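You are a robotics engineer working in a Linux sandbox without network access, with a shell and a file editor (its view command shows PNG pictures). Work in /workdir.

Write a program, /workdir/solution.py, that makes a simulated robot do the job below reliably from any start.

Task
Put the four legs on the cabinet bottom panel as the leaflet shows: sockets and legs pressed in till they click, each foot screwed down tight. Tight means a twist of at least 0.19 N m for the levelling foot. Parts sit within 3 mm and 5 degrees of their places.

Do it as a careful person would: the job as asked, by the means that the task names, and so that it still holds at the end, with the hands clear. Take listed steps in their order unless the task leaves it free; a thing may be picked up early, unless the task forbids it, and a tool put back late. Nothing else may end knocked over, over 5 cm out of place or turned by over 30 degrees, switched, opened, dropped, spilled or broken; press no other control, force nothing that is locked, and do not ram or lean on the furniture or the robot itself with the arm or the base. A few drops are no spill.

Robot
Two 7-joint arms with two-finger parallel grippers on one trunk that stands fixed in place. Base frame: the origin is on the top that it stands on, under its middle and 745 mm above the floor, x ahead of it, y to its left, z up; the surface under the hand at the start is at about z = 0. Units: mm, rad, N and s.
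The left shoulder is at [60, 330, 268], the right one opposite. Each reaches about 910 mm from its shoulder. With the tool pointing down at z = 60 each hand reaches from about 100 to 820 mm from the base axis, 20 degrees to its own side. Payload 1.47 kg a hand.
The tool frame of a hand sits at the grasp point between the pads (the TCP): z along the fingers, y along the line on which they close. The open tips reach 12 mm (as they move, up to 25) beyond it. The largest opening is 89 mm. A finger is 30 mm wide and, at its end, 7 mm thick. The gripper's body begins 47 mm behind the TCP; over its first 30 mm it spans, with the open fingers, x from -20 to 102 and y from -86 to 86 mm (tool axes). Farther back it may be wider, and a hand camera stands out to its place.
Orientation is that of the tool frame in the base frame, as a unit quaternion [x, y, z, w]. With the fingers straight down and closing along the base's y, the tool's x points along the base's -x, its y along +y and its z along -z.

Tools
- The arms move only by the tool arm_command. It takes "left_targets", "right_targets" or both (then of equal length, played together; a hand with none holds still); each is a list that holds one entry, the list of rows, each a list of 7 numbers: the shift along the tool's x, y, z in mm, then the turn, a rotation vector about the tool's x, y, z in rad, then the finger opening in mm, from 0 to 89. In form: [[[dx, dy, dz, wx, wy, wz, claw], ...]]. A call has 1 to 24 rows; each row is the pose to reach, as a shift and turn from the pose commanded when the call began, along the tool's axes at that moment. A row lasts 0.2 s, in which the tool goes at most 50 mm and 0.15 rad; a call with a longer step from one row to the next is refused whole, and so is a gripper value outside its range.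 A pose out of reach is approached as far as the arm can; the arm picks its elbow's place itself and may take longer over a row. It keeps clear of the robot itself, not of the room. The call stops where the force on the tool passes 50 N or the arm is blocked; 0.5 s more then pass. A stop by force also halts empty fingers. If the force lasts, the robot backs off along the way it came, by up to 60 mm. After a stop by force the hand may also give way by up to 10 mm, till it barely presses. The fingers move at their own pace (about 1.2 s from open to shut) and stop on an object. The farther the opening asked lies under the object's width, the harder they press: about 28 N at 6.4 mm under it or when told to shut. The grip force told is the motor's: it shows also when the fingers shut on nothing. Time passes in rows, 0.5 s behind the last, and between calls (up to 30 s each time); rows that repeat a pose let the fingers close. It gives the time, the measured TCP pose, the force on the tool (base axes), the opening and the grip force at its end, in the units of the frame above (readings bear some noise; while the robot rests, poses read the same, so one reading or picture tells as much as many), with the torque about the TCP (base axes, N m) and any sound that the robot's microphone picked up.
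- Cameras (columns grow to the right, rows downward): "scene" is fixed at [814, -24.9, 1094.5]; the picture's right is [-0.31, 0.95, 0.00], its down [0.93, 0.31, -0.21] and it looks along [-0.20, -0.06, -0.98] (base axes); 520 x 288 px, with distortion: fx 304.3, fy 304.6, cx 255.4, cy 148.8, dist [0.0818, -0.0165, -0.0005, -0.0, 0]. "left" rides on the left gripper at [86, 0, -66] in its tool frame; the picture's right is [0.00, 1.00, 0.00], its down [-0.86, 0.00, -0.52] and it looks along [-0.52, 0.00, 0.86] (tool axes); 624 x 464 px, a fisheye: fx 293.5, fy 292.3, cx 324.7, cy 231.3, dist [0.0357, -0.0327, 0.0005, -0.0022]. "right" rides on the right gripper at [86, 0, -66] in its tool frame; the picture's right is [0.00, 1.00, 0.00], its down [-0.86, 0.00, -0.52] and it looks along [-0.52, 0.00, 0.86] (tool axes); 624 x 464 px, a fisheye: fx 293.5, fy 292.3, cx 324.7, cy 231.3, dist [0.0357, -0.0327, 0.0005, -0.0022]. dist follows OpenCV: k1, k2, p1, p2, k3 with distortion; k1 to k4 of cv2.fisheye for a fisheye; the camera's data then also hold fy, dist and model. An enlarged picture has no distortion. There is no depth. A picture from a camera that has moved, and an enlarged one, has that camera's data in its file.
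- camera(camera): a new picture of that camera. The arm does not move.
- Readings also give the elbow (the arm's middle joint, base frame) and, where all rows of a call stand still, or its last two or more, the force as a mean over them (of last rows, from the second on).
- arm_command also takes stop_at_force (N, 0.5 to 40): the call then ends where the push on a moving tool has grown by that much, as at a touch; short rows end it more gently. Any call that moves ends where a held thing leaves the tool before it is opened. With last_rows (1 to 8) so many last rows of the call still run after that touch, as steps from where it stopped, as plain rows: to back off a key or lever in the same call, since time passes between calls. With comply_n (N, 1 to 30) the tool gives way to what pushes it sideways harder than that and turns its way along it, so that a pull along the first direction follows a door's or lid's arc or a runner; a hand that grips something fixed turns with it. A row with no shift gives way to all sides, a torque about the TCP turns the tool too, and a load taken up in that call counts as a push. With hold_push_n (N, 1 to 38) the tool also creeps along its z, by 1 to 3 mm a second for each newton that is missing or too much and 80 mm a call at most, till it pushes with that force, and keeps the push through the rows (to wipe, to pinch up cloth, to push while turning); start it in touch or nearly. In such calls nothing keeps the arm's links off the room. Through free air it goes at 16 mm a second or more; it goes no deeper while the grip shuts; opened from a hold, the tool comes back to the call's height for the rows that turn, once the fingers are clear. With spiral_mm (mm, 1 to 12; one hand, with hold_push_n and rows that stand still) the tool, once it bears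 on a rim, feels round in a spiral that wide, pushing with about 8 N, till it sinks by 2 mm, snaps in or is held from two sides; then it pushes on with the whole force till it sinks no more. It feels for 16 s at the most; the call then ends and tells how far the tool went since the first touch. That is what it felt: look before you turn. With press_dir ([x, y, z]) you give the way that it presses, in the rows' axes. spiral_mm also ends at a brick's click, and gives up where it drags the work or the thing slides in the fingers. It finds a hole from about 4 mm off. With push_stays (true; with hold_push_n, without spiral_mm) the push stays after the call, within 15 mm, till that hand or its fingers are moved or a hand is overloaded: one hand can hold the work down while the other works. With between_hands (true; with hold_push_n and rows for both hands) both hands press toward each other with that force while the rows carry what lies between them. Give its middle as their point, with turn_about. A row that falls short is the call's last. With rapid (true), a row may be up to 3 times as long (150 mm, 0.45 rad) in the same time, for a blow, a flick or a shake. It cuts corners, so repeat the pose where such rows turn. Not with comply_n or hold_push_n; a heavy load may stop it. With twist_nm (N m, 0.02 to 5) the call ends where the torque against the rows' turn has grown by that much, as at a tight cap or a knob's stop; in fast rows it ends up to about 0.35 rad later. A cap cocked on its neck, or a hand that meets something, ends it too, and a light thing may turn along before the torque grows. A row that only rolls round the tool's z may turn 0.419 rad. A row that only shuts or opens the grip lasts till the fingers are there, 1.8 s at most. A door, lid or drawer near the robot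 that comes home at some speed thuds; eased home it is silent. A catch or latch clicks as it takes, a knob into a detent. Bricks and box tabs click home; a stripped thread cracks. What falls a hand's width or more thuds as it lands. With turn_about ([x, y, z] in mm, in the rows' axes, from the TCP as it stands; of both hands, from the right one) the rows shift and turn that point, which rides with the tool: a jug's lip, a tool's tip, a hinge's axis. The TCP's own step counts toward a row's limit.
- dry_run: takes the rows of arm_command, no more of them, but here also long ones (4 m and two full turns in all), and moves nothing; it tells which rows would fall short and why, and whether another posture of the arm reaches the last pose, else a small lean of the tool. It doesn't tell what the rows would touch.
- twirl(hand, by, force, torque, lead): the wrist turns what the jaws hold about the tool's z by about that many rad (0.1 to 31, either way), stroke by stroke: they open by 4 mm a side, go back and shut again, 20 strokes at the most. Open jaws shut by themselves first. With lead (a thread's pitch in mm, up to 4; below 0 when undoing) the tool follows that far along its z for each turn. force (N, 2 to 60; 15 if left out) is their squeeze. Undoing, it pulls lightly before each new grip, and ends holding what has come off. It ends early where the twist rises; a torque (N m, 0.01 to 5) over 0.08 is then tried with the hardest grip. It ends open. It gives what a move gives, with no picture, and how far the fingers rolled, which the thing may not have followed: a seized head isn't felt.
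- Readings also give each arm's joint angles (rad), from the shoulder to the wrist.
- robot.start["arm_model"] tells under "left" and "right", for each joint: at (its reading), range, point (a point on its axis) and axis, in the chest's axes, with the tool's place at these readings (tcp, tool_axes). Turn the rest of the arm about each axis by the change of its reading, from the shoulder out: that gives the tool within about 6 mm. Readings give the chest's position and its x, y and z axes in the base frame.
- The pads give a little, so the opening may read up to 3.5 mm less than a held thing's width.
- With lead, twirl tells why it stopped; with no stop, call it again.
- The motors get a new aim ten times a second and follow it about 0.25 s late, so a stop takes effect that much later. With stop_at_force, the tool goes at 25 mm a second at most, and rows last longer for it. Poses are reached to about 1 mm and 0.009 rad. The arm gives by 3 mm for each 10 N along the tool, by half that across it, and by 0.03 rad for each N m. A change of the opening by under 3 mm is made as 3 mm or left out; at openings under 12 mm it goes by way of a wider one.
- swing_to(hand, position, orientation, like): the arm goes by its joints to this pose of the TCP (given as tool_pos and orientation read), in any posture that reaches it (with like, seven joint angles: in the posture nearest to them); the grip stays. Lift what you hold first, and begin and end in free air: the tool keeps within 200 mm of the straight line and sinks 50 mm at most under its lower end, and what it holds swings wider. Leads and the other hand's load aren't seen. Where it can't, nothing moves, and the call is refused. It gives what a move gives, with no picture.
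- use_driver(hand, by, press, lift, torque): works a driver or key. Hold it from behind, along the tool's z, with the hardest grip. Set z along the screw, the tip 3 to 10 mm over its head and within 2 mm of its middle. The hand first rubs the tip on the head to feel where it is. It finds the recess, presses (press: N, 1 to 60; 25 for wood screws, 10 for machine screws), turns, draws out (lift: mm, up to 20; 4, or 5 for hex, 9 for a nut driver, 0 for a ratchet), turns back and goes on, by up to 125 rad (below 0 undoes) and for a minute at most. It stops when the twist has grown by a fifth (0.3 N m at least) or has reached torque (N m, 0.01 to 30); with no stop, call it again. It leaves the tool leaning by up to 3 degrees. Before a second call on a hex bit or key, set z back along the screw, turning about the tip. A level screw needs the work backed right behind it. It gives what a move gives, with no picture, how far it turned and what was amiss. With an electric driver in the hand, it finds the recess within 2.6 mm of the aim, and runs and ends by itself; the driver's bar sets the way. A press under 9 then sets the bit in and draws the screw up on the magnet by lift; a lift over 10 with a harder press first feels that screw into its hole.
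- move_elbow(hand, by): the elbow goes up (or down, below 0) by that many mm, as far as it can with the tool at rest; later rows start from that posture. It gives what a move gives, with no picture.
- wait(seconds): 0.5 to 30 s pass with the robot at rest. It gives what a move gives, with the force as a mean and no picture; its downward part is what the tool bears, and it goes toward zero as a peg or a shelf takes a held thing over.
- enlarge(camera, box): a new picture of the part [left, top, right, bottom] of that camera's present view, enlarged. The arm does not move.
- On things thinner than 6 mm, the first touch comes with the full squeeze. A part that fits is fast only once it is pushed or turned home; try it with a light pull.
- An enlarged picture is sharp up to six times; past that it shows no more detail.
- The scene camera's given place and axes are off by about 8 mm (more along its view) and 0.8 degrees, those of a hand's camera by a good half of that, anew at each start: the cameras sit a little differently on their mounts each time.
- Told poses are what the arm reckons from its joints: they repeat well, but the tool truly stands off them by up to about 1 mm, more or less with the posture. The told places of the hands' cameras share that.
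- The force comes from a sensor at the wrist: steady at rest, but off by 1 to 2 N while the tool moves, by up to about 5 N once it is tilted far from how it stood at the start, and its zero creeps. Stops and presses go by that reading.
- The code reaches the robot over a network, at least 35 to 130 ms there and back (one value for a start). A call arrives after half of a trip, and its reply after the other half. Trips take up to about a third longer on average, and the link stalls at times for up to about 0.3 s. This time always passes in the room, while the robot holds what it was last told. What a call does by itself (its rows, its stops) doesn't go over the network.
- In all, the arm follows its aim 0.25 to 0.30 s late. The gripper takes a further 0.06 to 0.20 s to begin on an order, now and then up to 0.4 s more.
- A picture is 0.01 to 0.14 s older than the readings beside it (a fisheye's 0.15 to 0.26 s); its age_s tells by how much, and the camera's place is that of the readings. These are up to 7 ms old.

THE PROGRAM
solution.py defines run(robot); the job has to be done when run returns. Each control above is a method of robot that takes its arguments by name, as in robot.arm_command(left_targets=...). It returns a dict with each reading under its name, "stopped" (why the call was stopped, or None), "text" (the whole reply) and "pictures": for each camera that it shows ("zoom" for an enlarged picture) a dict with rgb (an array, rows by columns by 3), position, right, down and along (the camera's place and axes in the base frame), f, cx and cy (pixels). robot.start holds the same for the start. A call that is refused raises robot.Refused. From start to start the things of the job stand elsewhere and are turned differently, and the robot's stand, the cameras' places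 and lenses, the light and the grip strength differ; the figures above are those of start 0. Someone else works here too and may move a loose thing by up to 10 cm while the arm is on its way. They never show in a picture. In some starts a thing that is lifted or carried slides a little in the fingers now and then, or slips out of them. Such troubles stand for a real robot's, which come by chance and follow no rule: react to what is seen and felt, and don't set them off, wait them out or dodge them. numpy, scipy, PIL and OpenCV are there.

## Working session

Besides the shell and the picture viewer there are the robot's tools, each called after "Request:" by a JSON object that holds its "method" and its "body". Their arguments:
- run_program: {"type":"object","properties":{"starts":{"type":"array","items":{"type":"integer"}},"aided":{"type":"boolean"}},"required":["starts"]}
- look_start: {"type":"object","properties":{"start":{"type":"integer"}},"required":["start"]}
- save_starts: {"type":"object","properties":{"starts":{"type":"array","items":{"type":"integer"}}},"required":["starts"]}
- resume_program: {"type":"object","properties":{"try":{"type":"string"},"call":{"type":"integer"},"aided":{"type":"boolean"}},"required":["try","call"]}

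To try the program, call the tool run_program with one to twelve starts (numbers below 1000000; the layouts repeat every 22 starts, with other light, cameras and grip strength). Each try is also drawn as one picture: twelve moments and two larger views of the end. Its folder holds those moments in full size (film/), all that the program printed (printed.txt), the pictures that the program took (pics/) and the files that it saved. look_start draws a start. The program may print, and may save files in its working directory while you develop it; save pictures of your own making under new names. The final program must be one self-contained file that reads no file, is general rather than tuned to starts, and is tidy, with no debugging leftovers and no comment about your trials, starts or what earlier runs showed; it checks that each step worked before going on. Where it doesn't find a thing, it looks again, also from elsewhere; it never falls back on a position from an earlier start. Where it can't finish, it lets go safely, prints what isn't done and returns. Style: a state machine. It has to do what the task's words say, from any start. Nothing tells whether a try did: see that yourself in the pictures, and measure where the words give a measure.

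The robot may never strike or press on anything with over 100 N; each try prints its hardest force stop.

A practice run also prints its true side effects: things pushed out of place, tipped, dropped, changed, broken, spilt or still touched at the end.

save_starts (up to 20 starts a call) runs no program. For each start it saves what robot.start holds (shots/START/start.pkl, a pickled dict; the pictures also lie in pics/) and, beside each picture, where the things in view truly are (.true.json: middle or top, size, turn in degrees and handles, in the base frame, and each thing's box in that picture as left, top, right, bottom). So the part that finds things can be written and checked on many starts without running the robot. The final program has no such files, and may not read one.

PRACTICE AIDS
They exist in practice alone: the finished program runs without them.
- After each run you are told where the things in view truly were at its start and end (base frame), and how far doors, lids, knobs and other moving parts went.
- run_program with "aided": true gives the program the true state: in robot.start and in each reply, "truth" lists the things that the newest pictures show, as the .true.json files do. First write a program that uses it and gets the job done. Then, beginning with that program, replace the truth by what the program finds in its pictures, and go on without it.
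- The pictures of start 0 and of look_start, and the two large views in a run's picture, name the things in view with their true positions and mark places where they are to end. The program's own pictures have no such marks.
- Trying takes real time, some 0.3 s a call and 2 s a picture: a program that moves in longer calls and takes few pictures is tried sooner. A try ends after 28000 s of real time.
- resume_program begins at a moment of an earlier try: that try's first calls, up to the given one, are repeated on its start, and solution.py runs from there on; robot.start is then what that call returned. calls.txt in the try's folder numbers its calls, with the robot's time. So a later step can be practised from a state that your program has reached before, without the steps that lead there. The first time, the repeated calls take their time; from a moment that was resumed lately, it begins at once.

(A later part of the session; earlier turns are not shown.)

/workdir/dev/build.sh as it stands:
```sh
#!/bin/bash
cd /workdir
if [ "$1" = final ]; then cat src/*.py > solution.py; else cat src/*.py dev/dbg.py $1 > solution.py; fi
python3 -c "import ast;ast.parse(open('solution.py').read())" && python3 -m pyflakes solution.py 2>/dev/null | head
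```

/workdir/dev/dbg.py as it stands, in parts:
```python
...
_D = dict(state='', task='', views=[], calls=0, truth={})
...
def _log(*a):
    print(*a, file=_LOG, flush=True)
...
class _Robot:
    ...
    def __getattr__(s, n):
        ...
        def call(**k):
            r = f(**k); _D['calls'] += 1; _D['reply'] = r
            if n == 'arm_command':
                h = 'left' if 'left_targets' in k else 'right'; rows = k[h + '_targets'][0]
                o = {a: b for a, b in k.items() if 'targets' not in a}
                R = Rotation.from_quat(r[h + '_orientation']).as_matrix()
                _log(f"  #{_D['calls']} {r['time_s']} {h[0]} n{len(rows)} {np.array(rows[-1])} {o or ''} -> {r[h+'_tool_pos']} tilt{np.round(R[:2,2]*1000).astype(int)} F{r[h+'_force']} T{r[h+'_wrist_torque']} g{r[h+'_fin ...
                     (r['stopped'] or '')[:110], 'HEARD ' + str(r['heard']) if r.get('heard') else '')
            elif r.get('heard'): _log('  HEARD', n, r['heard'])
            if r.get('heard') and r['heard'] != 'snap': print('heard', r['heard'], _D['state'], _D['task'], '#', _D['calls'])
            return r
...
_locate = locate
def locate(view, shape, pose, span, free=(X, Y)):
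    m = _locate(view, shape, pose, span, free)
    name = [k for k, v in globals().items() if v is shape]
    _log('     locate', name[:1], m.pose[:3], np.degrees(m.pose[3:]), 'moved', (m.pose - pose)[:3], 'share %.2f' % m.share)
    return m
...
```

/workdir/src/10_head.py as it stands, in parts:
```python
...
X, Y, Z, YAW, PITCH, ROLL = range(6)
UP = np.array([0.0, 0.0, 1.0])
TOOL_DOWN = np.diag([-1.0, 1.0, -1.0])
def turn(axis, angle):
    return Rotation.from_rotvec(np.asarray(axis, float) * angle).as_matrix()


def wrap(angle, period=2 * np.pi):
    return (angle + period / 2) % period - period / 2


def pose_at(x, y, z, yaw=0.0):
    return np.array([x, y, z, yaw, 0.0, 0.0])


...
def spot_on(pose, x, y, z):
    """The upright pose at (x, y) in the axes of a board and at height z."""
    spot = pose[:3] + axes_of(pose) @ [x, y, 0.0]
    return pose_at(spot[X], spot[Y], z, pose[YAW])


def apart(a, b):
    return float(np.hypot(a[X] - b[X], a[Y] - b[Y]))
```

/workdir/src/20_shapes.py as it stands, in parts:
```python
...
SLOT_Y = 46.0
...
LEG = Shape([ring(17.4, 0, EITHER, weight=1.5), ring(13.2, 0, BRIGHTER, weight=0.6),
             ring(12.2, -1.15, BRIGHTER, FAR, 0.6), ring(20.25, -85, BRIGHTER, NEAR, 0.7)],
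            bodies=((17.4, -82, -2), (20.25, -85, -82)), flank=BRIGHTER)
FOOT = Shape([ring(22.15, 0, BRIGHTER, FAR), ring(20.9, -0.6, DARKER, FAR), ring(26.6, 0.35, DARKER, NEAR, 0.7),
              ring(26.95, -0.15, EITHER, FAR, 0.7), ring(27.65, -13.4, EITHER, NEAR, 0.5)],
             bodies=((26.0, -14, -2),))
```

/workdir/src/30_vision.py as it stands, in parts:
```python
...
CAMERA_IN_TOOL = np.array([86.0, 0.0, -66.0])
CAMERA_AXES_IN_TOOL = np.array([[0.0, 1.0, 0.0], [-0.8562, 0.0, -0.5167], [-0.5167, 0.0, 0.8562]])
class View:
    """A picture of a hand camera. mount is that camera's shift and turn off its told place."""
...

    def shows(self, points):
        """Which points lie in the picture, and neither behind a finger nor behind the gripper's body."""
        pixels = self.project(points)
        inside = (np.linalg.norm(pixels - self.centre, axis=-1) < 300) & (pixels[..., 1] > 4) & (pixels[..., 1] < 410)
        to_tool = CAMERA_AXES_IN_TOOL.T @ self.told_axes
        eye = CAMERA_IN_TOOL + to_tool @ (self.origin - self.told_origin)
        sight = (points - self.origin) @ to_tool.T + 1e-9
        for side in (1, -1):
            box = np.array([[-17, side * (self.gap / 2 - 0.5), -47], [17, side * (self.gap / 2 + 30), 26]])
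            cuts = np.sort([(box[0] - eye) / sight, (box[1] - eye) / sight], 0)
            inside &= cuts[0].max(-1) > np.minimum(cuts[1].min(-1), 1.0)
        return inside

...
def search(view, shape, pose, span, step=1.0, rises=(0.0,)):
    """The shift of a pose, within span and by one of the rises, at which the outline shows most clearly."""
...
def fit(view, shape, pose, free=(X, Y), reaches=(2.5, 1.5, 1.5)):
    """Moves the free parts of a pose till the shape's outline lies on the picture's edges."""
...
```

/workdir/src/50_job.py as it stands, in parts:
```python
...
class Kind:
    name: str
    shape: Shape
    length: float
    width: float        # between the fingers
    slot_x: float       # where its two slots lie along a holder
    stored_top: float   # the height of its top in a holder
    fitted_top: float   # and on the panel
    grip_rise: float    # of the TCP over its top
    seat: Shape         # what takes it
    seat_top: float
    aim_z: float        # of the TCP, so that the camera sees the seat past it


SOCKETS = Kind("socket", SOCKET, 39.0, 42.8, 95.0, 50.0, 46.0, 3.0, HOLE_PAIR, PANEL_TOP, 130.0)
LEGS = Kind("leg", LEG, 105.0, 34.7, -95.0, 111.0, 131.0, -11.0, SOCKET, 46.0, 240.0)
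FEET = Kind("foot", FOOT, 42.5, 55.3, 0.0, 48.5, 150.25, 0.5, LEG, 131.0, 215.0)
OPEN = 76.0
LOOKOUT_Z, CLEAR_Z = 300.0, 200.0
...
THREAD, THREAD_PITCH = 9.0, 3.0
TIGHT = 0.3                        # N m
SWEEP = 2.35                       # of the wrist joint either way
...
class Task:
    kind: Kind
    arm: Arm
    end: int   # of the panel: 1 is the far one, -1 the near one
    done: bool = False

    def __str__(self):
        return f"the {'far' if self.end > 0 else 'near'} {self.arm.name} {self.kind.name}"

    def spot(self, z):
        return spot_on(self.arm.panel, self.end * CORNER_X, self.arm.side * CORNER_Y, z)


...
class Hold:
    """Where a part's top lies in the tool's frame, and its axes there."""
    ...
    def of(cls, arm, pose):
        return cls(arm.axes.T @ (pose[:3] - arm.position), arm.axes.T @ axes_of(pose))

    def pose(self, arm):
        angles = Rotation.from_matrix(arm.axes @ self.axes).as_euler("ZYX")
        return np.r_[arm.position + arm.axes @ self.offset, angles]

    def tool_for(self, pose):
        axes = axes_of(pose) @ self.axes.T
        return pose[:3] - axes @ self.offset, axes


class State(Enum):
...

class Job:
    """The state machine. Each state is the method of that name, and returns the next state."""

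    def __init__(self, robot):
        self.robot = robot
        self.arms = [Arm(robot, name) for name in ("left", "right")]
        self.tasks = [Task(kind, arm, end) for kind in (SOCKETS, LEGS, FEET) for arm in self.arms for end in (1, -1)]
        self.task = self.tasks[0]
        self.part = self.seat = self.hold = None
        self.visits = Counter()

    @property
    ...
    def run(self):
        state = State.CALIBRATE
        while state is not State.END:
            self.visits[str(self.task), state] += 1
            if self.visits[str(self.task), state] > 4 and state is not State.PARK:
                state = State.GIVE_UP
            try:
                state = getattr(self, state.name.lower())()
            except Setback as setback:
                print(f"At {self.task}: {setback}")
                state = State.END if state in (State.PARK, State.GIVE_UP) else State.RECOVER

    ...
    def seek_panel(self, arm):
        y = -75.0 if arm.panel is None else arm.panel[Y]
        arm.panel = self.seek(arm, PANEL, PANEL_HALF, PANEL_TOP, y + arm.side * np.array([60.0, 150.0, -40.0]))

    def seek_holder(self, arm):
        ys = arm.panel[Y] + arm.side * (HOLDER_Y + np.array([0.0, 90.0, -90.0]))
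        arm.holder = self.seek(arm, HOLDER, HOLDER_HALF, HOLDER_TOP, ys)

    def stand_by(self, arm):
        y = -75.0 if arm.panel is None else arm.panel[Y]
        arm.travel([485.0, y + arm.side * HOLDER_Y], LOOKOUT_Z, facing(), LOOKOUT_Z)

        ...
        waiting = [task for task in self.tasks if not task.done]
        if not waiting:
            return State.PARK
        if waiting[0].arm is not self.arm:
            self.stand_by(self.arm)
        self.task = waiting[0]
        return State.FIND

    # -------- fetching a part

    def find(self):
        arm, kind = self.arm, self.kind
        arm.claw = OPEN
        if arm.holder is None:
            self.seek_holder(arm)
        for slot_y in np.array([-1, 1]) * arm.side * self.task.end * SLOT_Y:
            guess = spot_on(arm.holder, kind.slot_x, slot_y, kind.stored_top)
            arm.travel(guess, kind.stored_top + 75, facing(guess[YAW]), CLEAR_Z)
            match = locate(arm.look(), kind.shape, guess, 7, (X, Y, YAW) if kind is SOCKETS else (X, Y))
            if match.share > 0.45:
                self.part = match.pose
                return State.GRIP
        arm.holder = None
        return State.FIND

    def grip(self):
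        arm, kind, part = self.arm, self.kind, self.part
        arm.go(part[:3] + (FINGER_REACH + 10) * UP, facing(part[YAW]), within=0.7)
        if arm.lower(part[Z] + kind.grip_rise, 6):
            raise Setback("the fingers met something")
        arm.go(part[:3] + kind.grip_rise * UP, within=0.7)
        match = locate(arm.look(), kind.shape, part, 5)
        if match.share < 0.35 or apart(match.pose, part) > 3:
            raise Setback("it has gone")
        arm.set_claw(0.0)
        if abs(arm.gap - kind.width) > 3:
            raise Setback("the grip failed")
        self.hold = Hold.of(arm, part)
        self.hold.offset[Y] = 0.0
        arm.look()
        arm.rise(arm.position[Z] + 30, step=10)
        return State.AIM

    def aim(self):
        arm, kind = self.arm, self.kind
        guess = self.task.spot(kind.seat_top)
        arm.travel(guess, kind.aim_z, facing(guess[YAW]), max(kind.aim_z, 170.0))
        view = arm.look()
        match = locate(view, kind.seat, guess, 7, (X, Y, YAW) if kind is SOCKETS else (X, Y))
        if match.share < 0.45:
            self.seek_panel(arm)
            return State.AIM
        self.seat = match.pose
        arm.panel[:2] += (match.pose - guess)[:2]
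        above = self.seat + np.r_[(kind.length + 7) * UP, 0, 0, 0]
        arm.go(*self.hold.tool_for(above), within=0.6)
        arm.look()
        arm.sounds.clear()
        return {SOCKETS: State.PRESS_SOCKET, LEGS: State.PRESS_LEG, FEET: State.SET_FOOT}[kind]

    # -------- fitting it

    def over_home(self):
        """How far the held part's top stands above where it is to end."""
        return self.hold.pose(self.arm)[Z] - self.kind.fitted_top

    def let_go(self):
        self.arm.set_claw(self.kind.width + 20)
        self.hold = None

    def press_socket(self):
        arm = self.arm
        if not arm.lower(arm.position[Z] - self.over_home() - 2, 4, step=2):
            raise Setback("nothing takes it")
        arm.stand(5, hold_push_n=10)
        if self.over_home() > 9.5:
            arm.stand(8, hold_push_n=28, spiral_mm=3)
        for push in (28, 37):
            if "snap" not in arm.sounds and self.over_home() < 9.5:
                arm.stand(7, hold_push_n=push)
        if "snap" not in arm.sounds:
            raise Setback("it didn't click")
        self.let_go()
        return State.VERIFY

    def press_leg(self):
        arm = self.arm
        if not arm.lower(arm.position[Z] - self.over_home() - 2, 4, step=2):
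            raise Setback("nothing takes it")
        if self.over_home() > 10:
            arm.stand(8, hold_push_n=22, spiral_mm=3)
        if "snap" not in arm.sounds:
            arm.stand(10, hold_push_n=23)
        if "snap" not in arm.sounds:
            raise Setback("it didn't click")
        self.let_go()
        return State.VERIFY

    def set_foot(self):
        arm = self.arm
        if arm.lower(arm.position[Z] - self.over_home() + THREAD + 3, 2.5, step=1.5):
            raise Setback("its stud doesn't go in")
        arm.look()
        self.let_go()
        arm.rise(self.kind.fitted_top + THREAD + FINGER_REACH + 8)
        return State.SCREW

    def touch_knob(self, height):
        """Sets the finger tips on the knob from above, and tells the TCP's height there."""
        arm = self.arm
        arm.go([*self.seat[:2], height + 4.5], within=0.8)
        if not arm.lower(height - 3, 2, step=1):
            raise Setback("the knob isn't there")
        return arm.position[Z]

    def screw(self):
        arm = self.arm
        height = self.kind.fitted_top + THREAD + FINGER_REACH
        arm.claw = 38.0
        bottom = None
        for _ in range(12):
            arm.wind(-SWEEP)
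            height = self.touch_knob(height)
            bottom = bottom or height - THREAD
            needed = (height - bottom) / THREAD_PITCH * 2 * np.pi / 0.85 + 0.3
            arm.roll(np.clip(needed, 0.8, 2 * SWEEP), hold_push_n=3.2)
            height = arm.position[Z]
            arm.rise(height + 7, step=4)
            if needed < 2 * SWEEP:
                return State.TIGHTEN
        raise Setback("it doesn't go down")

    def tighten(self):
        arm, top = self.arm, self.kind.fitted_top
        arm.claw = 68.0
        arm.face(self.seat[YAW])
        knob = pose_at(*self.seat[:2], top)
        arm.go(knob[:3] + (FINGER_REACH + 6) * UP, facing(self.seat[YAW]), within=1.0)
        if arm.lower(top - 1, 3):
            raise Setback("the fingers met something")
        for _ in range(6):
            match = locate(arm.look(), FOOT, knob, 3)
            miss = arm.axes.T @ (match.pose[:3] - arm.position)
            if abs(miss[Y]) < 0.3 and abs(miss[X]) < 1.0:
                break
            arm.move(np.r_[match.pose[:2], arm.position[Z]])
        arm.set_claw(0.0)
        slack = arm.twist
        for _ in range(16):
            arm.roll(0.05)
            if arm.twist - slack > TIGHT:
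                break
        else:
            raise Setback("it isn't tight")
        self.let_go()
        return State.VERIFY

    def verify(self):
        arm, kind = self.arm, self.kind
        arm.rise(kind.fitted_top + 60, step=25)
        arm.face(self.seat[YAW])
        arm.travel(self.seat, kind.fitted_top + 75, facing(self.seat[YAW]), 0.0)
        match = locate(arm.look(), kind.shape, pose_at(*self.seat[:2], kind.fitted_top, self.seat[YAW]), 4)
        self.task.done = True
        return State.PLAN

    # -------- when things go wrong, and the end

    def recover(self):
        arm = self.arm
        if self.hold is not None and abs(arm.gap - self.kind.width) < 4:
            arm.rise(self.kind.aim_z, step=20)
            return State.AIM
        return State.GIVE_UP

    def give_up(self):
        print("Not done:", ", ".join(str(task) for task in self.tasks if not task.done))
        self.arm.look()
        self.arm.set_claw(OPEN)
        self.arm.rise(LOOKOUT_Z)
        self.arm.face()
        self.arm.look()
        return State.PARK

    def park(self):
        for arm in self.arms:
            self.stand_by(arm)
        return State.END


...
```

```bash
cd /workdir && python3 - <<'EOF'
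s=open('src/30_vision.py').read()
s=s.replace('''    def shows(self, points):''','''    def in_tool(self, point):
        """A point in the tool's frame, reckoned from the camera alone, which repeats best."""
        return CAMERA_IN_TOOL + (point - self.told_origin) @ self.told_axes.T @ CAMERA_AXES_IN_TOOL

    def shows(self, points):''')
s=s.replace('''        to_tool = CAMERA_AXES_IN_TOOL.T @ self.told_axes
        eye = CAMERA_IN_TOOL + to_tool @ (self.origin - self.told_origin)
        sight = (points - self.origin) @ to_tool.T + 1e-9
''','''        eye = self.in_tool(self.origin)
        sight = self.in_tool(points) - eye + 1e-9
''')
s=s.replace('''def locate(view, shape, pose, span, free=(X, Y)):
    return fit(view, shape, search(view, shape, pose, span), free)
''','''def locate(view, shape, pose, span, free=(X, Y), rises=(0.0,)):
    return fit(view, shape, search(view, shape, pose, span, rises=rises), free)


def refit_held(view, shape, pose, free):
    """Where a held thing is now: it may have slid along the pads, or tipped between them."""
    free, reaches = (*free, Z), (3, 2, 1.5, 1.5)
    best = fit(view, shape, pose, (*free, PITCH), reaches)
    if best.share < 0.62:
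        for pitch in np.radians([0, -5, 5, -10, 10, -16, 16, -22, 22]):
            tipped = pose + pitch * np.eye(6)[PITCH]
            start = search(view, shape, tipped, 8, 2.0, np.arange(-12.0, 5.0, 2.0))
            best = max(best, fit(view, shape, start, (*free, PITCH), reaches), key=lambda match: match.share)
    if abs(best.pose[PITCH] - pose[PITCH]) < 0.02:
        return fit(view, shape, np.r_[best.pose[:PITCH], pose[PITCH:]], free)
    return best
''')
open('src/30_vision.py','w').write(s)
EOF
cat > src/40_arm.py <<'EOF'


# ---------------------------------------------------------------- moving

MOST_ROWS = 22
FINGER_REACH = 24.0   # of half open fingers beyond the TCP


class Setback(Exception):
    """A step didn't go as it should."""


def facing(yaw=0.0):
    """The tool's axes with the fingers down and the camera on the side away from the robot."""
    return turn(UP, np.pi + yaw) @ TOOL_DOWN


class Arm:
    """One arm with its gripper and camera. It keeps its own idea of where the boards lie."""

    def __init__(self, robot, name):
        self.robot, self.name = robot, name
        self.side = 1 if name == "left" else -1
        self.mount = np.zeros(6)
        self.panel = self.holder = None
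        self.claw = 89.0
        self.last_sound = None
        self.pressed = False
        self.note(robot.start)

    def note(self, reply):
        self.position = np.array(reply[f"{self.name}_tool_pos"], float)
        self.axes = Rotation.from_quat(reply[f"{self.name}_orientation"]).as_matrix()
        self.force = np.array(reply[f"{self.name}_force"], float)
        self.twist = reply[f"{self.name}_wrist_torque"][Z]
        self.gap = reply[f"{self.name}_finger_gap"]
        self.wrist = -self.side * reply[f"{self.name}_joint angles"][6]
        for sound in re.findall("snap|pop", str(reply.get("heard"))):
            self.last_sound = sound

    @property
    def clicked(self):
        return self.last_sound == "snap"

    @property
    def popped(self):
        return self.last_sound == "pop"

    def look(self):
        return View(self.robot.camera(camera=self.name)["pictures"][self.name], self.mount, self.gap)

    def play(self, steps, **options):
        """Runs rows of shifts and turns, and tells whether a touch that was asked for ended them."""
        rows = [[*map(float, step), float(self.claw)] for step in steps]
        try:
            reply = self.robot.arm_command(**{f"{self.name}_targets": [rows]}, **options)
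        except self.robot.Refused as refusal:
            raise Setback(refusal) from refusal
        self.note(reply)
        stopped = reply["stopped"]
        if stopped and not re.search("as was asked|it sank", stopped):
            raise Setback(stopped)
        return bool(stopped)

    def stand(self, rows=2, **options):
        return self.play(np.zeros((rows, 6)), **options)

    def set_claw(self, opening):
        self.claw = opening
        self.stand()

    def push(self, force, rows=7, **options):
        self.pressed = not self.stand(rows, hold_push_n=force, **options)

    def turn_to(self, axes):
        return Rotation.from_matrix(self.axes.T @ axes).as_rotvec()

    def move(self, position, axes=None, step=40.0, rest=1, **options):
        shift = self.axes.T @ (position - self.position)
        twist = np.zeros(3) if axes is None else self.turn_to(axes)
        twist[np.abs(twist) < 0.0055] = 0.0
        count = int(np.clip(np.ceil(max(np.linalg.norm(shift) / step, np.linalg.norm(twist) / 0.12)), 1, MOST_ROWS))
        shares = np.minimum(np.arange(1, count + rest + 1) / count, 1.0)
        return self.play(np.outer(shares, np.r_[shift, twist]), **options)

    def nudge(self, shift):
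        """Makes a small shift along the tool's axes by a detour, as the arm ignores steps under 1 mm."""
        aim = np.r_[shift, 0.0, 0.0, 0.0]
        detour = aim + [0.0, -np.copysign(3.0, shift[Y]), 0.0, 0.0, 0.0, 0.0]
        self.play([detour, detour, aim, aim])

    def go(self, position, axes=None, within=3.0, step=40.0):
        """Moves in a straight line and corrects till the tool is there."""
        position = np.array(position[:3], float)
        axes = self.axes if axes is None else axes
        for _ in range(5):
            miss = np.abs(position - self.position)
            turned = np.abs(self.turn_to(axes)).max() < 0.006 + 0.005 * within
            if turned and miss[:2].max() <= within and miss[Z] <= within + 0.5:
                return
            if turned and miss.max() < 1.5:
                self.nudge(self.axes.T @ (position - self.position))
            else:
                self.move(position, axes, step)
        if np.linalg.norm(position - self.position) > within + 2:
            raise Setback(f"the {self.name} hand doesn't reach {position.round()}")

    def at_height(self, z):
        return np.array([self.position[X], self.position[Y], z])

    def rise(self, z, step=40.0):
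        """Goes straight up. A hard push leaves the commanded pose deep down, so one long row follows it."""
        if self.pressed:
            self.pressed = False
            self.move(self.position + 45 * UP, step=48, rest=0)
        if self.position[Z] < z - 3:
            self.move(self.at_height(z), step=step, rest=0)

    def travel(self, spot, z, axes, over):
        """Goes to height z above a spot, and crosses over at no less than the height over."""
        if apart(self.position, spot) > 15:
            self.rise(over)
            self.go([spot[X], spot[Y], max(z, over)], axes, within=12.0)
        self.go([spot[X], spot[Y], z], axes)

    def lower(self, z, force, step=4.0):
        """Goes straight down to z, and tells whether it touched something on the way."""
        return self.move(self.at_height(z), step=step, rest=0, stop_at_force=force)

    def roll(self, angle, step=0.4, **options):
        count = int(np.ceil(abs(angle) / step))
        self.play(np.outer(np.arange(1, count + 1) / count, [0, 0, 0, 0, 0, angle]), **options)

    def wind(self, wrist):
        """Rolls the tool about its own axis till the wrist joint stands at this angle."""
        if abs(wrist - self.wrist) > 0.05:
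            self.roll(wrist - self.wrist)

    def face(self, yaw=0.0):
        """Rolls the tool to a yaw, the way round that keeps the wrist joint off its limits."""
        wanted = self.axes.T @ facing(yaw)[:, 0]
        self.wind(wrap(self.wrist + np.arctan2(wanted[Y], wanted[X])))


EOF
python3 - <<'EOF'
s=open('/workdir/src/50_job.py').read()
s=s.replace('''    aim_z: float        # of the TCP, so that the camera sees the seat past it

''','''    aim_z: float        # of the TCP, so that the camera sees the seat past it
    free: tuple = (X, Y)   # what a picture tells of its pose

''')
s=s.replace("PANEL_TOP, 130.0)","PANEL_TOP, 130.0, (X, Y, YAW))")
s=s.replace('''    done: bool = False
''','''    fast: bool = False   # it clicked, or it is tight
    done: bool = False
''')
s=s.replace("self.part = self.seat = self.hold = None\n","self.part = self.seat = self.hold = None\n        self.knob_centred = self.knob_axis = self.knob_down = None\n")
s=s.replace("> 4 and state is not State.PARK","> 8 and state is not State.PARK")
i=s.index("    # -------- fetching a part")
s=s[:i]+'''    # -------- fetching a part

    def find(self):
        arm, kind = self.arm, self.kind
        arm.claw = OPEN
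        if arm.holder is None:
            self.seek_holder(arm)
        for slot_y in np.array([-1, 1]) * arm.side * self.task.end * SLOT_Y:
            guess = spot_on(arm.holder, kind.slot_x, slot_y, kind.stored_top)
            arm.travel(guess, kind.stored_top + 75, facing(guess[YAW]), CLEAR_Z)
            match = locate(arm.look(), kind.shape, guess, 7, kind.free)
            if match.share > 0.55:
                self.part = match.pose
                return State.GRIP
        arm.holder = None
        return State.FIND

    def grip(self):
        arm, kind, part = self.arm, self.kind, self.part
        arm.claw = OPEN
        arm.go(part[:3] + (FINGER_REACH + 10) * UP, facing(part[YAW]), within=1.0)
        if arm.lower(part[Z] + kind.grip_rise, 6):
            raise Setback("the fingers met something")
        arm.go(part[:3] + kind.grip_rise * UP, within=0.7)
        match = locate(arm.look(), kind.shape, part, 5)
        if match.share < 0.35 or apart(match.pose, part) > 3:
            raise Setback("it has gone")
        arm.set_claw(0.0)
        if not self.holding:
            raise Setback("the grip failed")
        self.hold = Hold.of(arm, part)
        if apart(part, self.task.spot(0.0)) < 10:
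            return FITTING[kind]
        arm.rise(arm.position[Z] + 30, step=10)
        return State.AIM

    def aim(self):
        arm, kind = self.arm, self.kind
        guess = self.task.spot(kind.seat_top)
        arm.travel(guess, kind.aim_z, facing(guess[YAW]), max(kind.aim_z, 170.0))
        view = arm.look()
        held = refit_held(view, kind.shape, self.hold.pose(arm), kind.free)
        if held.share > 0.5:
            self.hold = Hold.of(arm, held.pose)
        match = locate(view, kind.seat, guess, 7, kind.free)
        if match.share < (0.7 if kind is SOCKETS else 0.45):
            self.seek_panel(arm)
            return State.AIM
        self.seat = match.pose
        arm.panel[:2] += (match.pose - guess)[:2]
        above = self.seat + np.r_[(kind.length + 7) * UP, 0, 0, 0]
        arm.go(*self.hold.tool_for(above), within=0.5)
        return FITTING[kind]

    # -------- fitting it

    @property
    def holding(self):
        return self.arm.claw < self.kind.width and abs(self.arm.gap - self.kind.width) < 3

    def over_home(self):
        """How far the held part's top stands above where it is to end."""
        return self.hold.pose(self.arm)[Z] - self.kind.fitted_top

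    def let_go(self):
        self.arm.set_claw(self.kind.width + 20)
        self.hold = None

    def enter(self, rim):
        """Lowers the held part into its seat, and feels round for it if it stays on the rim."""
        arm = self.arm
        arm.last_sound = None
        if not arm.lower(arm.position[Z] - self.over_home() - 2, 4, step=2):
            raise Setback("nothing takes it")
        if self.over_home() > rim:
            arm.push(8, rows=5, comply_n=1.5)
        if self.over_home() > rim:
            arm.push(22, spiral_mm=3)
        if self.over_home() > rim:
            raise Setback("it doesn't go in")

    def press_socket(self):
        self.enter(rim=9.0)
        for force in (16, 28, 37):
            if not self.arm.clicked:
                self.arm.push(force, comply_n=1.5)
        self.task.fast = self.arm.clicked
        self.let_go()
        return State.VERIFY

    def press_leg(self):
        self.enter(rim=10.0)
        if not self.arm.clicked:
            self.arm.push(23, rows=10)
        if not self.arm.clicked:
            self.arm.push(32, comply_n=1.5)
        self.task.fast = self.arm.clicked
        self.let_go()
        return State.VERIFY

    def set_foot(self):
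        arm = self.arm
        if arm.lower(arm.position[Z] - self.over_home() + THREAD + 3, 2.5, step=1.5):
            raise Setback("its stud doesn't go in")
        view = arm.look()
        if locate(view, LEG, self.seat, 2).share < 0.35:
            raise Setback("the leg isn't under it")
        self.knob_centred = view.in_tool(fit(view, FOOT, self.hold.pose(arm), (X, Y, Z)).pose[:3])[Y]
        self.knob_axis = self.seat[:2] - self.hold.offset[Y] * arm.axes[:2, Y]
        self.knob_down = None
        self.let_go()
        arm.rise(self.kind.fitted_top + THREAD + FINGER_REACH + 8)
        return State.SCREW

    def touch_knob(self, height):
        """Sets the finger tips on the knob from above, and tells the TCP's height there."""
        arm = self.arm
        arm.go([*self.knob_axis, height + 4.5], within=0.8)
        if not arm.lower(height - 3, 2, step=1):
            raise Setback("the knob isn't there")
        return arm.position[Z]

    def screw(self):
        """Runs the foot down with the finger tips on its top: a grip from the sides could lever the leg out."""
        arm = self.arm
        height = self.knob_down or self.kind.fitted_top + THREAD + FINGER_REACH
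        arm.claw = 38.0
        for _ in range(12):
            arm.wind(-SWEEP)
            height = self.touch_knob(height)
            self.knob_down = self.knob_down or height - THREAD
            needed = (height - self.knob_down) / THREAD_PITCH * 2 * np.pi / 0.85 + 0.3
            arm.roll(np.clip(needed, 0.8, 2 * SWEEP), hold_push_n=3.2)
            height = arm.position[Z]
            arm.rise(height + 7, step=4)
            if needed < 2 * SWEEP:
                return State.TIGHTEN
        raise Setback("it doesn't go down")

    def straddle_knob(self):
        """Brings the open fingers down beside the knob, both equally far from it."""
        arm = self.arm
        knob = pose_at(*self.seat[:2], self.kind.fitted_top)
        arm.claw = 68.0
        arm.face(self.seat[YAW])
        arm.go([*self.knob_axis, knob[Z] + FINGER_REACH + 6], facing(self.seat[YAW]), within=1.0)
        if arm.lower(knob[Z] - 1, 3):
            raise Setback("the fingers met something")
        arm.stand()
        for _ in range(10):
            view = arm.look()
            match = locate(view, FOOT, knob, 3, (X, Y, Z))
            if match.share < 0.5:
                raise Setback("the knob isn't there")
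            miss = arm.axes.T @ (match.pose[:3] - arm.position)
            miss[Y:] = view.in_tool(match.pose[:3])[Y] - self.knob_centred, 0.0
            if abs(miss[Y]) < 0.2 and abs(miss[X]) < 1.5:
                return
            arm.nudge(miss * [0.6, 0.8, 0.0])

    def tighten(self):
        arm = self.arm
        self.straddle_knob()
        slack, unseated = arm.twist, arm.popped
        for opening in (60.0, 57.0, 54.0):
            arm.set_claw(opening)
        if unseated:
            arm.push(23, comply_n=1.5)
        for _ in range(16):
            if arm.popped or arm.twist - slack > TIGHT:
                break
            arm.roll(0.05)
        self.task.fast = arm.twist - slack > TIGHT
        slipped = arm.popped
        self.let_go()
        arm.rise(self.kind.fitted_top + FINGER_REACH + 8, step=25)
        if slipped or arm.popped:
            return State.TIGHTEN
        return State.VERIFY if self.task.fast else State.SCREW

    def verify(self):
        arm, kind = self.arm, self.kind
        arm.rise(kind.fitted_top + 60, step=25)
        arm.face(self.seat[YAW])
        arm.travel(self.seat, kind.fitted_top + 75, facing(self.seat[YAW]), 0.0)
        home = pose_at(*self.seat[:2], kind.fitted_top, self.seat[YAW])
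        match = locate(arm.look(), kind.shape, home, 4, (*kind.free, Z), rises=(0.0, 4.0, 8.0))
        if match.share < 0.5:
            raise Setback("it isn't in its place")
        if self.task.fast and not arm.popped and np.linalg.norm(match.pose[:3] - home[:3]) < 4:
            self.task.done = True
            return State.PLAN
        self.part = match.pose
        return State.SCREW if kind is FEET else State.GRIP

    # -------- when things go wrong, and the end

    def recover(self):
        arm = self.arm
        if self.hold is not None and self.holding:
            arm.rise(self.kind.aim_z, step=20)
            return State.AIM
        lost = self.hold is not None
        self.hold = None
        arm.set_claw(OPEN)
        arm.rise(CLEAR_Z, step=20)
        return State.GIVE_UP if lost or self.kind is FEET and self.knob_axis is not None and apart(self.knob_axis, self.task.spot(0)) < 10 else State.FIND

    def give_up(self):
        print("Not done:", ", ".join(str(task) for task in self.tasks if not task.done))
        self.arm.look()
        self.arm.set_claw(OPEN)
        self.arm.rise(LOOKOUT_Z)
        self.arm.face()
        self.arm.look()
        return State.PARK

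    def park(self):
        for arm in self.arms:
            self.stand_by(arm)
        return State.END


def run(robot):
    Job(robot).run()
'''
s=s.replace('''class Job:
''','''FITTING = {SOCKETS: State.PRESS_SOCKET, LEGS: State.PRESS_LEG, FEET: State.SET_FOOT}


class Job:
''')
open('/workdir/src/50_job.py','w').write(s)
d=open('/workdir/dev/dbg.py').read()
d=d.replace('''def locate(view, shape, pose, span, free=(X, Y)):
    m = _locate(view, shape, pose, span, free)''','''_refit = refit_held
def refit_held(view, shape, pose, free):
    m = _refit(view, shape, pose, free)
    d = m.pose - pose
    _log('     held moved', d[:3], np.degrees(d[3:]), 'share %.2f' % m.share)
    if np.abs(d[:3]).max() > 2.2 or np.abs(d[3:]).max() > .025 or m.share < .55: print('held moved', _D['task'], '#', _D['calls'], d[:3], np.degrees(d[3:]), round(m.share, 2))
    return m
def locate(view, shape, pose, span, free=(X, Y), rises=(0.0,)):
    m = _locate(view, shape, pose, span, free, rises)
    if _D['state'] == 'tighten': _log('     off centre', round(view.in_tool(m.pose[:3])[Y] - _D['job'].knob_centred, 2))''')
d=d.replace('''j7 {r[h+'_joint angles'][6]:.2f}",''','''j7 {r[h+'_joint angles'][6]:.2f} e{np.array(r[h+'_elbow']).astype(int)}",''')
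open('/workdir/dev/dbg.py','w').write(d)
EOF
dev/build.sh; sed -n 1,10p src/40_arm.py; tail -c 300 src/30_vision.py
```

```text
# ---------------------------------------------------------------- moving

MOST_ROWS = 22
FINGER_REACH = 24.0   # of half open fingers beyond the TCP


class Setback(Exception):
    """A step didn't go as it should."""
_squares(misses, np.r_[np.zeros(6), rough[[X, Y, YAW]]], x_scale=np.r_[usual, 4, 4, 0.01],
                           loss="soft_l1", f_scale=0.3)
    if np.percentile(np.abs(misses(result.x)), 75) > 0.8:
        return None
    return result.x[:6], pose_at(*result.x[6:8], PANEL_TOP, result.x[8])
```

Request:
{"method": "run_program", "body": {"starts": [32,33,34,35,36,37], "aided": true}}

```text
start 32: the program ran to its end; ended at 433 s after 305 calls; force stops 0; side effects: none; picture: runs/040_start32/film.png
truly, at the start (base frame, mm): leg socket middle [580.0, -471.0, 31.0], turned 90.0 degrees; cabinet leg middle [390.0, -471.0, 59.0], turned 90.0 degrees; levelling foot middle [485.0, -471.0, 27.0], turned 90.0 degrees; leg socket middle [580.0, -379.0, 31.0], turned 90.0 degrees; cabinet leg middle [390.0, -379.0, 59.0], turned 90.0 degrees; levelling foot middle [485.0, -379.0, 27.0], turned 90.0 degrees; leg socket middle [566.0, 232.0, 31.0], turned 90.0 degrees; cabinet leg middle [376.0, 233.0, 59.0], turned 90.0 degrees; levelling foot middle [471.0, 232.0, 27.0], turned 90.0 degrees; leg socket middle [567.0, 324.0, 31.0], turned 90.0 degrees; cabinet leg middle [377.0, 325.0, 59.0], turned 90.0 degrees; levelling foot middle [472.0, 324.0, 27.0], turned 90.0 degrees; leg holder middle [485.0, -425.0, 11.0], turned 90.0 degrees; cabinet bottom panel middle [485.0, -75.0, 9.0], turned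 90.0 degrees; leg holder middle [472.0, 278.0, 11.0], turned 90.0 degrees; cabinet base leaflet middle [186.0, -41.0, 133.0], turned 95.0 degrees
truly, at the end (base frame, mm): leg socket middle [405.0, -244.0, 27.0], turned 90.0 degrees; cabinet leg middle [405.0, -244.0, 79.0], turned 90.0 degrees; levelling foot middle [485.0, -471.0, 27.0], turned 90.0 degrees; leg socket middle [565.0, -244.0, 27.0], turned 90.0 degrees; cabinet leg middle [565.0, -244.0, 79.0], turned 90.0 degrees; levelling foot middle [485.0, -379.0, 27.0], turned 90.0 degrees; leg socket middle [566.0, 95.0, 27.0], turned 90.0 degrees; cabinet leg middle [566.0, 96.0, 79.0], turned 90.0 degrees; levelling foot middle [456.0, 171.0, 35.0], turned -33.0 degrees; leg socket middle [406.0, 96.0, 27.0], turned 90.0 degrees; cabinet leg middle [406.0, 96.0, 79.0], turned 90.0 degrees; levelling foot middle [472.0, 324.0, 27.0], turned 90.0 degrees; leg holder middle [485.0, -425.0, 11.0], turned 90.0 degrees; leg holder middle [472.0, 278.0, 11.0], turned 90.0 degrees
truly, parts that move: vice handle turns from 0 (shut) to 4900 (open) degrees: 0 at the start, 0 to 0 on the way, 0 at the end
  in press_socket # 93
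At the near left socket: it doesn't go in
held moved the near left socket # 97 [ 1.06 -0.23  0.79] [-8.35  3.14  0.  ] 0.87
held moved the far right leg # 211 [ 0.73 -0.52 -3.69] [0. 0. 0.] 0.68
  in set_foot # 258
At the far left foot: the leg isn't under it
  in set_foot # 262
At the far left foot: its stud doesn't go in
  in set_foot # 267
At the far left foot: its stud doesn't go in
  in set_foot # 275
At the far left foot: its stud doesn't go in
  in set_foot # 282
At the far left foot: the leg isn't under it
  in set_foot # 287
At the far left foot: its stud doesn't go in
  in set_foot # 295
At the far left foot: its stud doesn't go in
  in set_foot # 299
At the far left foot: its stud doesn't go in
Not done: the far left foot, the near left foot, the far right foot, the near right foot
heard thud give_up the far left foot # 302
calls 305 looks 63

start 33: the program ran to its end; ended at 745 s after 561 calls; force stops 0; side effects: none; picture: runs/040_start33/film.png
truly, at the start (base frame, mm): leg socket middle [580.0, -371.0, 31.0], turned 90.0 degrees; cabinet leg middle [390.0, -371.0, 59.0], turned 90.0 degrees; levelling foot middle [485.0, -371.0, 27.0], turned 90.0 degrees; leg socket middle [580.0, -279.0, 31.0], turned 90.0 degrees; cabinet leg middle [390.0, -279.0, 59.0], turned 90.0 degrees; levelling foot middle [485.0, -279.0, 27.0], turned 90.0 degrees; leg socket middle [558.0, 332.0, 31.0], turned 85.0 degrees; cabinet leg middle [369.0, 347.0, 59.0], turned 85.0 degrees; levelling foot middle [464.0, 339.0, 27.0], turned 85.0 degrees; leg socket middle [566.0, 423.0, 31.0], turned 85.0 degrees; cabinet leg middle [376.0, 439.0, 59.0], turned 85.0 degrees; levelling foot middle [471.0, 431.0, 27.0], turned 85.0 degrees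; cabinet base leaflet middle [190.0, -16.0, 133.0], turned 80.0 degrees; leg holder middle [485.0, -325.0, 11.0], turned 90.0 degrees; cabinet bottom panel middle [485.0, 25.0, 9.0], turned 90.0 degrees; leg holder middle [467.0, 385.0, 11.0], turned 85.0 degrees
truly, at the end (base frame, mm): leg socket middle [404.0, -145.0, 27.0], turned 90.0 degrees; cabinet leg middle [404.0, -145.0, 79.0], turned 89.0 degrees; levelling foot middle [404.0, -145.0, 129.0], turned 95.0 degrees; leg socket middle [564.0, -145.0, 27.0], turned 90.0 degrees; cabinet leg middle [565.0, -144.0, 79.0], turned 79.0 degrees; levelling foot middle [565.0, -144.0, 129.0], turned 87.0 degrees; leg socket middle [564.0, 195.0, 27.0], turned 90.0 degrees; cabinet leg middle [564.0, 195.0, 79.0], turned 88.0 degrees; levelling foot middle [564.0, 195.0, 129.0], turned 91.0 degrees; leg socket middle [404.0, 195.0, 27.0], turned 90.0 degrees; cabinet leg middle [404.0, 195.0, 79.0], turned 90.0 degrees; levelling foot middle [404.0, 195.0, 129.0], turned 96.0 degrees; leg holder middle [485.0, -325.0, 11.0], turned 90.0 degrees; leg holder middle [467.0, 385.0, 11.0], turned 85.0 degrees
heard pop tighten the far left foot # 315
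  in set_foot # 354
At the near left foot: the leg isn't under it
heard pop screw the near right foot # 523
calls 561 looks 90

start 34: the program ran to its end; ended at 376 s after 295 calls; force stops 0; side effects: none; picture: runs/040_start34/film.png
truly, at the start (base frame, mm): leg socket middle [580.0, -471.0, 31.0], turned 90.0 degrees; cabinet leg middle [390.0, -471.0, 59.0], turned 90.0 degrees; levelling foot middle [485.0, -471.0, 27.0], turned 90.0 degrees; leg socket middle [580.0, -379.0, 31.0], turned 90.0 degrees; cabinet leg middle [390.0, -379.0, 59.0], turned 90.0 degrees; levelling foot middle [485.0, -379.0, 27.0], turned 90.0 degrees; leg socket middle [578.0, 233.0, 31.0], turned 86.0 degrees; cabinet leg middle [389.0, 246.0, 59.0], turned 86.0 degrees; levelling foot middle [483.0, 240.0, 27.0], turned 86.0 degrees; leg socket middle [585.0, 325.0, 31.0], turned 86.0 degrees; cabinet leg middle [395.0, 338.0, 59.0], turned 86.0 degrees; levelling foot middle [490.0, 332.0, 27.0], turned 86.0 degrees; cabinet base leaflet middle [233.0, -185.0, 133.0], turned 91.0 degrees; cabinet bottom panel middle [485.0, -75.0, 9.0], turned 90.0 degrees; leg holder middle [487.0, 286.0, 11.0], turned 86.0 degrees; leg holder middle [485.0, -425.0, 11.0], turned 90.0 degrees
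truly, at the end (base frame, mm): leg socket middle [404.0, -245.0, 27.0], turned 90.0 degrees; cabinet leg middle [404.0, -245.0, 79.0], turned 90.0 degrees; levelling foot middle [485.0, -471.0, 27.0], turned 90.0 degrees; leg socket middle [564.0, -245.0, 27.0], turned 90.0 degrees; cabinet leg middle [564.0, -245.0, 79.0], turned 90.0 degrees; levelling foot middle [485.0, -379.0, 27.0], turned 90.0 degrees; leg socket middle [564.0, 95.0, 27.0], turned 90.0 degrees; cabinet leg middle [564.0, 95.0, 79.0], turned 90.0 degrees; levelling foot middle [564.0, 95.0, 138.0], turned 90.0 degrees; leg socket middle [404.0, 95.0, 27.0], turned 90.0 degrees; cabinet leg middle [404.0, 95.0, 79.0], turned 90.0 degrees; levelling foot middle [490.0, 332.0, 27.0], turned 86.0 degrees; leg holder middle [485.0, -425.0, 11.0], turned 90.0 degrees; leg holder middle [487.0, 286.0, 11.0], turned 86.0 degrees; cabinet base leaflet middle [233.0, -185.0, 133.0], turned 91.0 degrees
  in grip # 176
At the near left leg: it has gone
  in set_foot # 259
At the far left foot: the leg isn't under it
  in set_foot # 263
At the far left foot: its stud doesn't go in
  in set_foot # 267
At the far left foot: its stud doesn't go in
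  in set_foot # 271
At the far left foot: its stud doesn't go in
  in set_foot # 276
At the far left foot: the leg isn't under it
  in set_foot # 280
At the far left foot: its stud doesn't go in
  in set_foot # 284
At the far left foot: its stud doesn't go in
  in set_foot # 289
At the far left foot: the leg isn't under it
Not done: the far left foot, the near left foot, the far right foot, the near right foot
calls 295 looks 65

start 35: the program ran to its end; ended at 799 s after 565 calls; force stops 0; side effects: none; picture: runs/040_start35/film.png
truly, at the start (base frame, mm): leg socket middle [569.0, -398.0, 31.0], turned 84.0 degrees; cabinet leg middle [380.0, -378.0, 59.0], turned 84.0 degrees; levelling foot middle [475.0, -388.0, 27.0], turned 84.0 degrees; leg socket middle [579.0, -306.0, 31.0], turned 84.0 degrees; cabinet leg middle [390.0, -287.0, 59.0], turned 84.0 degrees; levelling foot middle [484.0, -297.0, 27.0], turned 84.0 degrees; leg socket middle [579.0, 332.0, 31.0], turned 86.0 degrees; cabinet leg middle [390.0, 345.0, 59.0], turned 86.0 degrees; levelling foot middle [484.0, 338.0, 27.0], turned 86.0 degrees; leg socket middle [585.0, 423.0, 31.0], turned 86.0 degrees; cabinet leg middle [396.0, 436.0, 59.0], turned 86.0 degrees; levelling foot middle [491.0, 430.0, 27.0], turned 86.0 degrees; cabinet base leaflet middle [196.0, -67.0, 133.0], turned 92.0 degrees; leg holder middle [480.0, -342.0, 11.0], turned 84.0 degrees; cabinet bottom panel middle [485.0, 25.0, 9.0], turned 90.0 degrees; leg holder middle [487.0, 384.0, 11.0], turned 86.0 degrees
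truly, at the end (base frame, mm): leg socket middle [405.0, -145.0, 27.0], turned 90.0 degrees; cabinet leg middle [405.0, -144.0, 79.0], turned 76.0 degrees; levelling foot middle [405.0, -144.0, 129.0], turned 96.0 degrees; leg socket middle [565.0, -145.0, 27.0], turned 90.0 degrees; cabinet leg middle [565.0, -145.0, 79.0], turned 90.0 degrees; levelling foot middle [565.0, -145.0, 129.0], turned 97.0 degrees; leg socket middle [565.0, 195.0, 27.0], turned 90.0 degrees; cabinet leg middle [565.0, 195.0, 79.0], turned 90.0 degrees; levelling foot middle [565.0, 195.0, 129.0], turned 97.0 degrees; leg socket middle [405.0, 195.0, 27.0], turned 90.0 degrees; cabinet leg middle [405.0, 195.0, 79.0], turned 90.0 degrees; levelling foot middle [405.0, 195.0, 129.0], turned 98.0 degrees; leg holder middle [480.0, -342.0, 11.0], turned 84.0 degrees; leg holder middle [487.0, 384.0, 11.0], turned 86.0 degrees; cabinet base leaflet middle [196.0, -67.0, 133.0], turned 92.0 degrees
  in set_foot # 249
At the far left foot: the leg isn't under it
  in set_foot # 316
At the near left foot: the leg isn't under it
  in set_foot # 321
At the near left foot: the leg isn't under it
  in set_foot # 326
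At the near left foot: the leg isn't under it
  in set_foot # 334
At the near left foot: its stud doesn't go in
  in set_foot # 341
At the near left foot: the leg isn't under it
  in set_foot # 347
At the near left foot: the leg isn't under it
  in set_foot # 427
At the far right foot: the leg isn't under it
  in set_foot # 431
At the far right foot: its stud doesn't go in
  in set_foot # 435
At the far right foot: its stud doesn't go in
  in set_foot # 505
At the near right foot: the leg isn't under it
  in set_foot # 510
At the near right foot: the leg isn't under it
  in tighten # 557
At the near right foot: stopped in row 1 (right hand): the held thing left the tool; the commanded pose is now the measured one
Not done: the near right foot
calls 565 looks 101

start 36: the program ran to its end; ended at 407 s after 305 calls; force stops 0; side effects: none; picture: runs/040_start36/film.png
truly, at the start (base frame, mm): leg socket middle [580.0, -521.0, 31.0], turned 90.0 degrees; cabinet leg middle [390.0, -521.0, 59.0], turned 90.0 degrees; levelling foot middle [485.0, -521.0, 27.0], turned 90.0 degrees; leg socket middle [580.0, -429.0, 31.0], turned 90.0 degrees; cabinet leg middle [390.0, -429.0, 59.0], turned 90.0 degrees; levelling foot middle [485.0, -429.0, 27.0], turned 90.0 degrees; leg socket middle [574.0, 187.0, 31.0], turned 89.0 degrees; cabinet leg middle [384.0, 191.0, 59.0], turned 89.0 degrees; levelling foot middle [479.0, 189.0, 27.0], turned 89.0 degrees; leg socket middle [576.0, 279.0, 31.0], turned 89.0 degrees; cabinet leg middle [386.0, 283.0, 59.0], turned 89.0 degrees; levelling foot middle [481.0, 281.0, 27.0], turned 89.0 degrees; leg holder middle [480.0, 235.0, 11.0], turned 89.0 degrees; cabinet bottom panel middle [485.0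, -125.0, 9.0], turned 90.0 degrees; cabinet base leaflet middle [179.0, -33.0, 133.0], turned 87.0 degrees; leg holder middle [485.0, -475.0, 11.0], turned 90.0 degrees
truly, at the end (base frame, mm): leg socket middle [404.0, -295.0, 27.0], turned 90.0 degrees; cabinet leg middle [404.0, -295.0, 79.0], turned 90.0 degrees; levelling foot middle [485.0, -521.0, 27.0], turned 90.0 degrees; leg socket middle [564.0, -295.0, 27.0], turned 90.0 degrees; cabinet leg middle [564.0, -295.0, 79.0], turned 90.0 degrees; levelling foot middle [485.0, -429.0, 27.0], turned 90.0 degrees; leg socket middle [565.0, 45.0, 27.0], turned 90.0 degrees; cabinet leg middle [565.0, 44.0, 79.0], turned 63.0 degrees; levelling foot middle [565.0, 44.0, 129.0], turned 142.0 degrees; leg socket middle [405.0, 45.0, 27.0], turned 90.0 degrees; cabinet leg middle [405.0, 45.0, 79.0], turned 90.0 degrees; levelling foot middle [481.0, 281.0, 27.0], turned 89.0 degrees; leg holder middle [485.0, -475.0, 11.0], turned 90.0 degrees; leg holder middle [480.0, 235.0, 11.0], turned 89.0 degrees; cabinet base leaflet middle [179.0, -33.0, 133.0], turned 87.0 degrees
truly, parts that move: vice handle turns from 0 (shut) to 4900 (open) degrees: 0 at the start, 0 to 0 on the way, 0 at the end
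  in tighten # 297
At the far left foot: stopped in row 1 (left hand): the held thing left the tool; the commanded pose is now the measured one
Not done: the far left foot, the near left foot, the far right foot, the near right foot
calls 305 looks 58

start 37: the program ran to its end; ended at 430 s after 310 calls; force stops 0; side effects: none; picture: runs/040_start37/film.png
truly, at the start (base frame, mm): leg socket middle [586.0, -486.0, 31.0], turned 89.0 degrees; cabinet leg middle [396.0, -484.0, 59.0], turned 89.0 degrees; levelling foot middle [491.0, -485.0, 27.0], turned 89.0 degrees; leg socket middle [586.0, -394.0, 31.0], turned 89.0 degrees; cabinet leg middle [396.0, -392.0, 59.0], turned 89.0 degrees; levelling foot middle [491.0, -393.0, 27.0], turned 89.0 degrees; leg socket middle [580.0, 229.0, 31.0], turned 90.0 degrees; cabinet leg middle [390.0, 229.0, 59.0], turned 90.0 degrees; levelling foot middle [485.0, 229.0, 27.0], turned 90.0 degrees; leg socket middle [580.0, 321.0, 31.0], turned 90.0 degrees; cabinet leg middle [390.0, 321.0, 59.0], turned 90.0 degrees; levelling foot middle [485.0, 321.0, 27.0], turned 90.0 degrees; cabinet base leaflet middle [191.0, -63.0, 133.0], turned 89.0 degrees; cabinet bottom panel middle [485.0, -75.0, 9.0], turned 90.0 degrees; leg holder middle [491.0, -439.0, 11.0], turned 89.0 degrees; leg holder middle [485.0, 275.0, 11.0], turned 90.0 degrees
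truly, at the end (base frame, mm): leg socket middle [405.0, -245.0, 27.0], turned 90.0 degrees; cabinet leg middle [405.0, -245.0, 79.0], turned 90.0 degrees; levelling foot middle [491.0, -485.0, 27.0], turned 89.0 degrees; leg socket middle [565.0, -245.0, 27.0], turned 90.0 degrees; cabinet leg middle [565.0, -245.0, 79.0], turned 90.0 degrees; levelling foot middle [491.0, -393.0, 27.0], turned 89.0 degrees; leg socket middle [565.0, 94.0, 27.0], turned 90.0 degrees; cabinet leg middle [565.0, 95.0, 79.0], turned 90.0 degrees; levelling foot middle [565.0, 95.0, 129.0], turned 104.0 degrees; leg socket middle [405.0, 95.0, 27.0], turned 90.0 degrees; cabinet leg middle [405.0, 95.0, 79.0], turned 90.0 degrees; levelling foot middle [485.0, 321.0, 27.0], turned 90.0 degrees; leg holder middle [485.0, 275.0, 11.0], turned 90.0 degrees; leg holder middle [491.0, -439.0, 11.0], turned 89.0 degrees
truly, parts that move: vice handle turns from 0 (shut) to 4900 (open) degrees: 0 at the start, 0 to 0 on the way, 0 at the end
  in tighten # 302
At the far left foot: stopped in row 1 (left hand): the held thing left the tool; the commanded pose is now the measured one
Not done: the far left foot, the near left foot, the far right foot, the near right foot
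calls 310 looks 59
```

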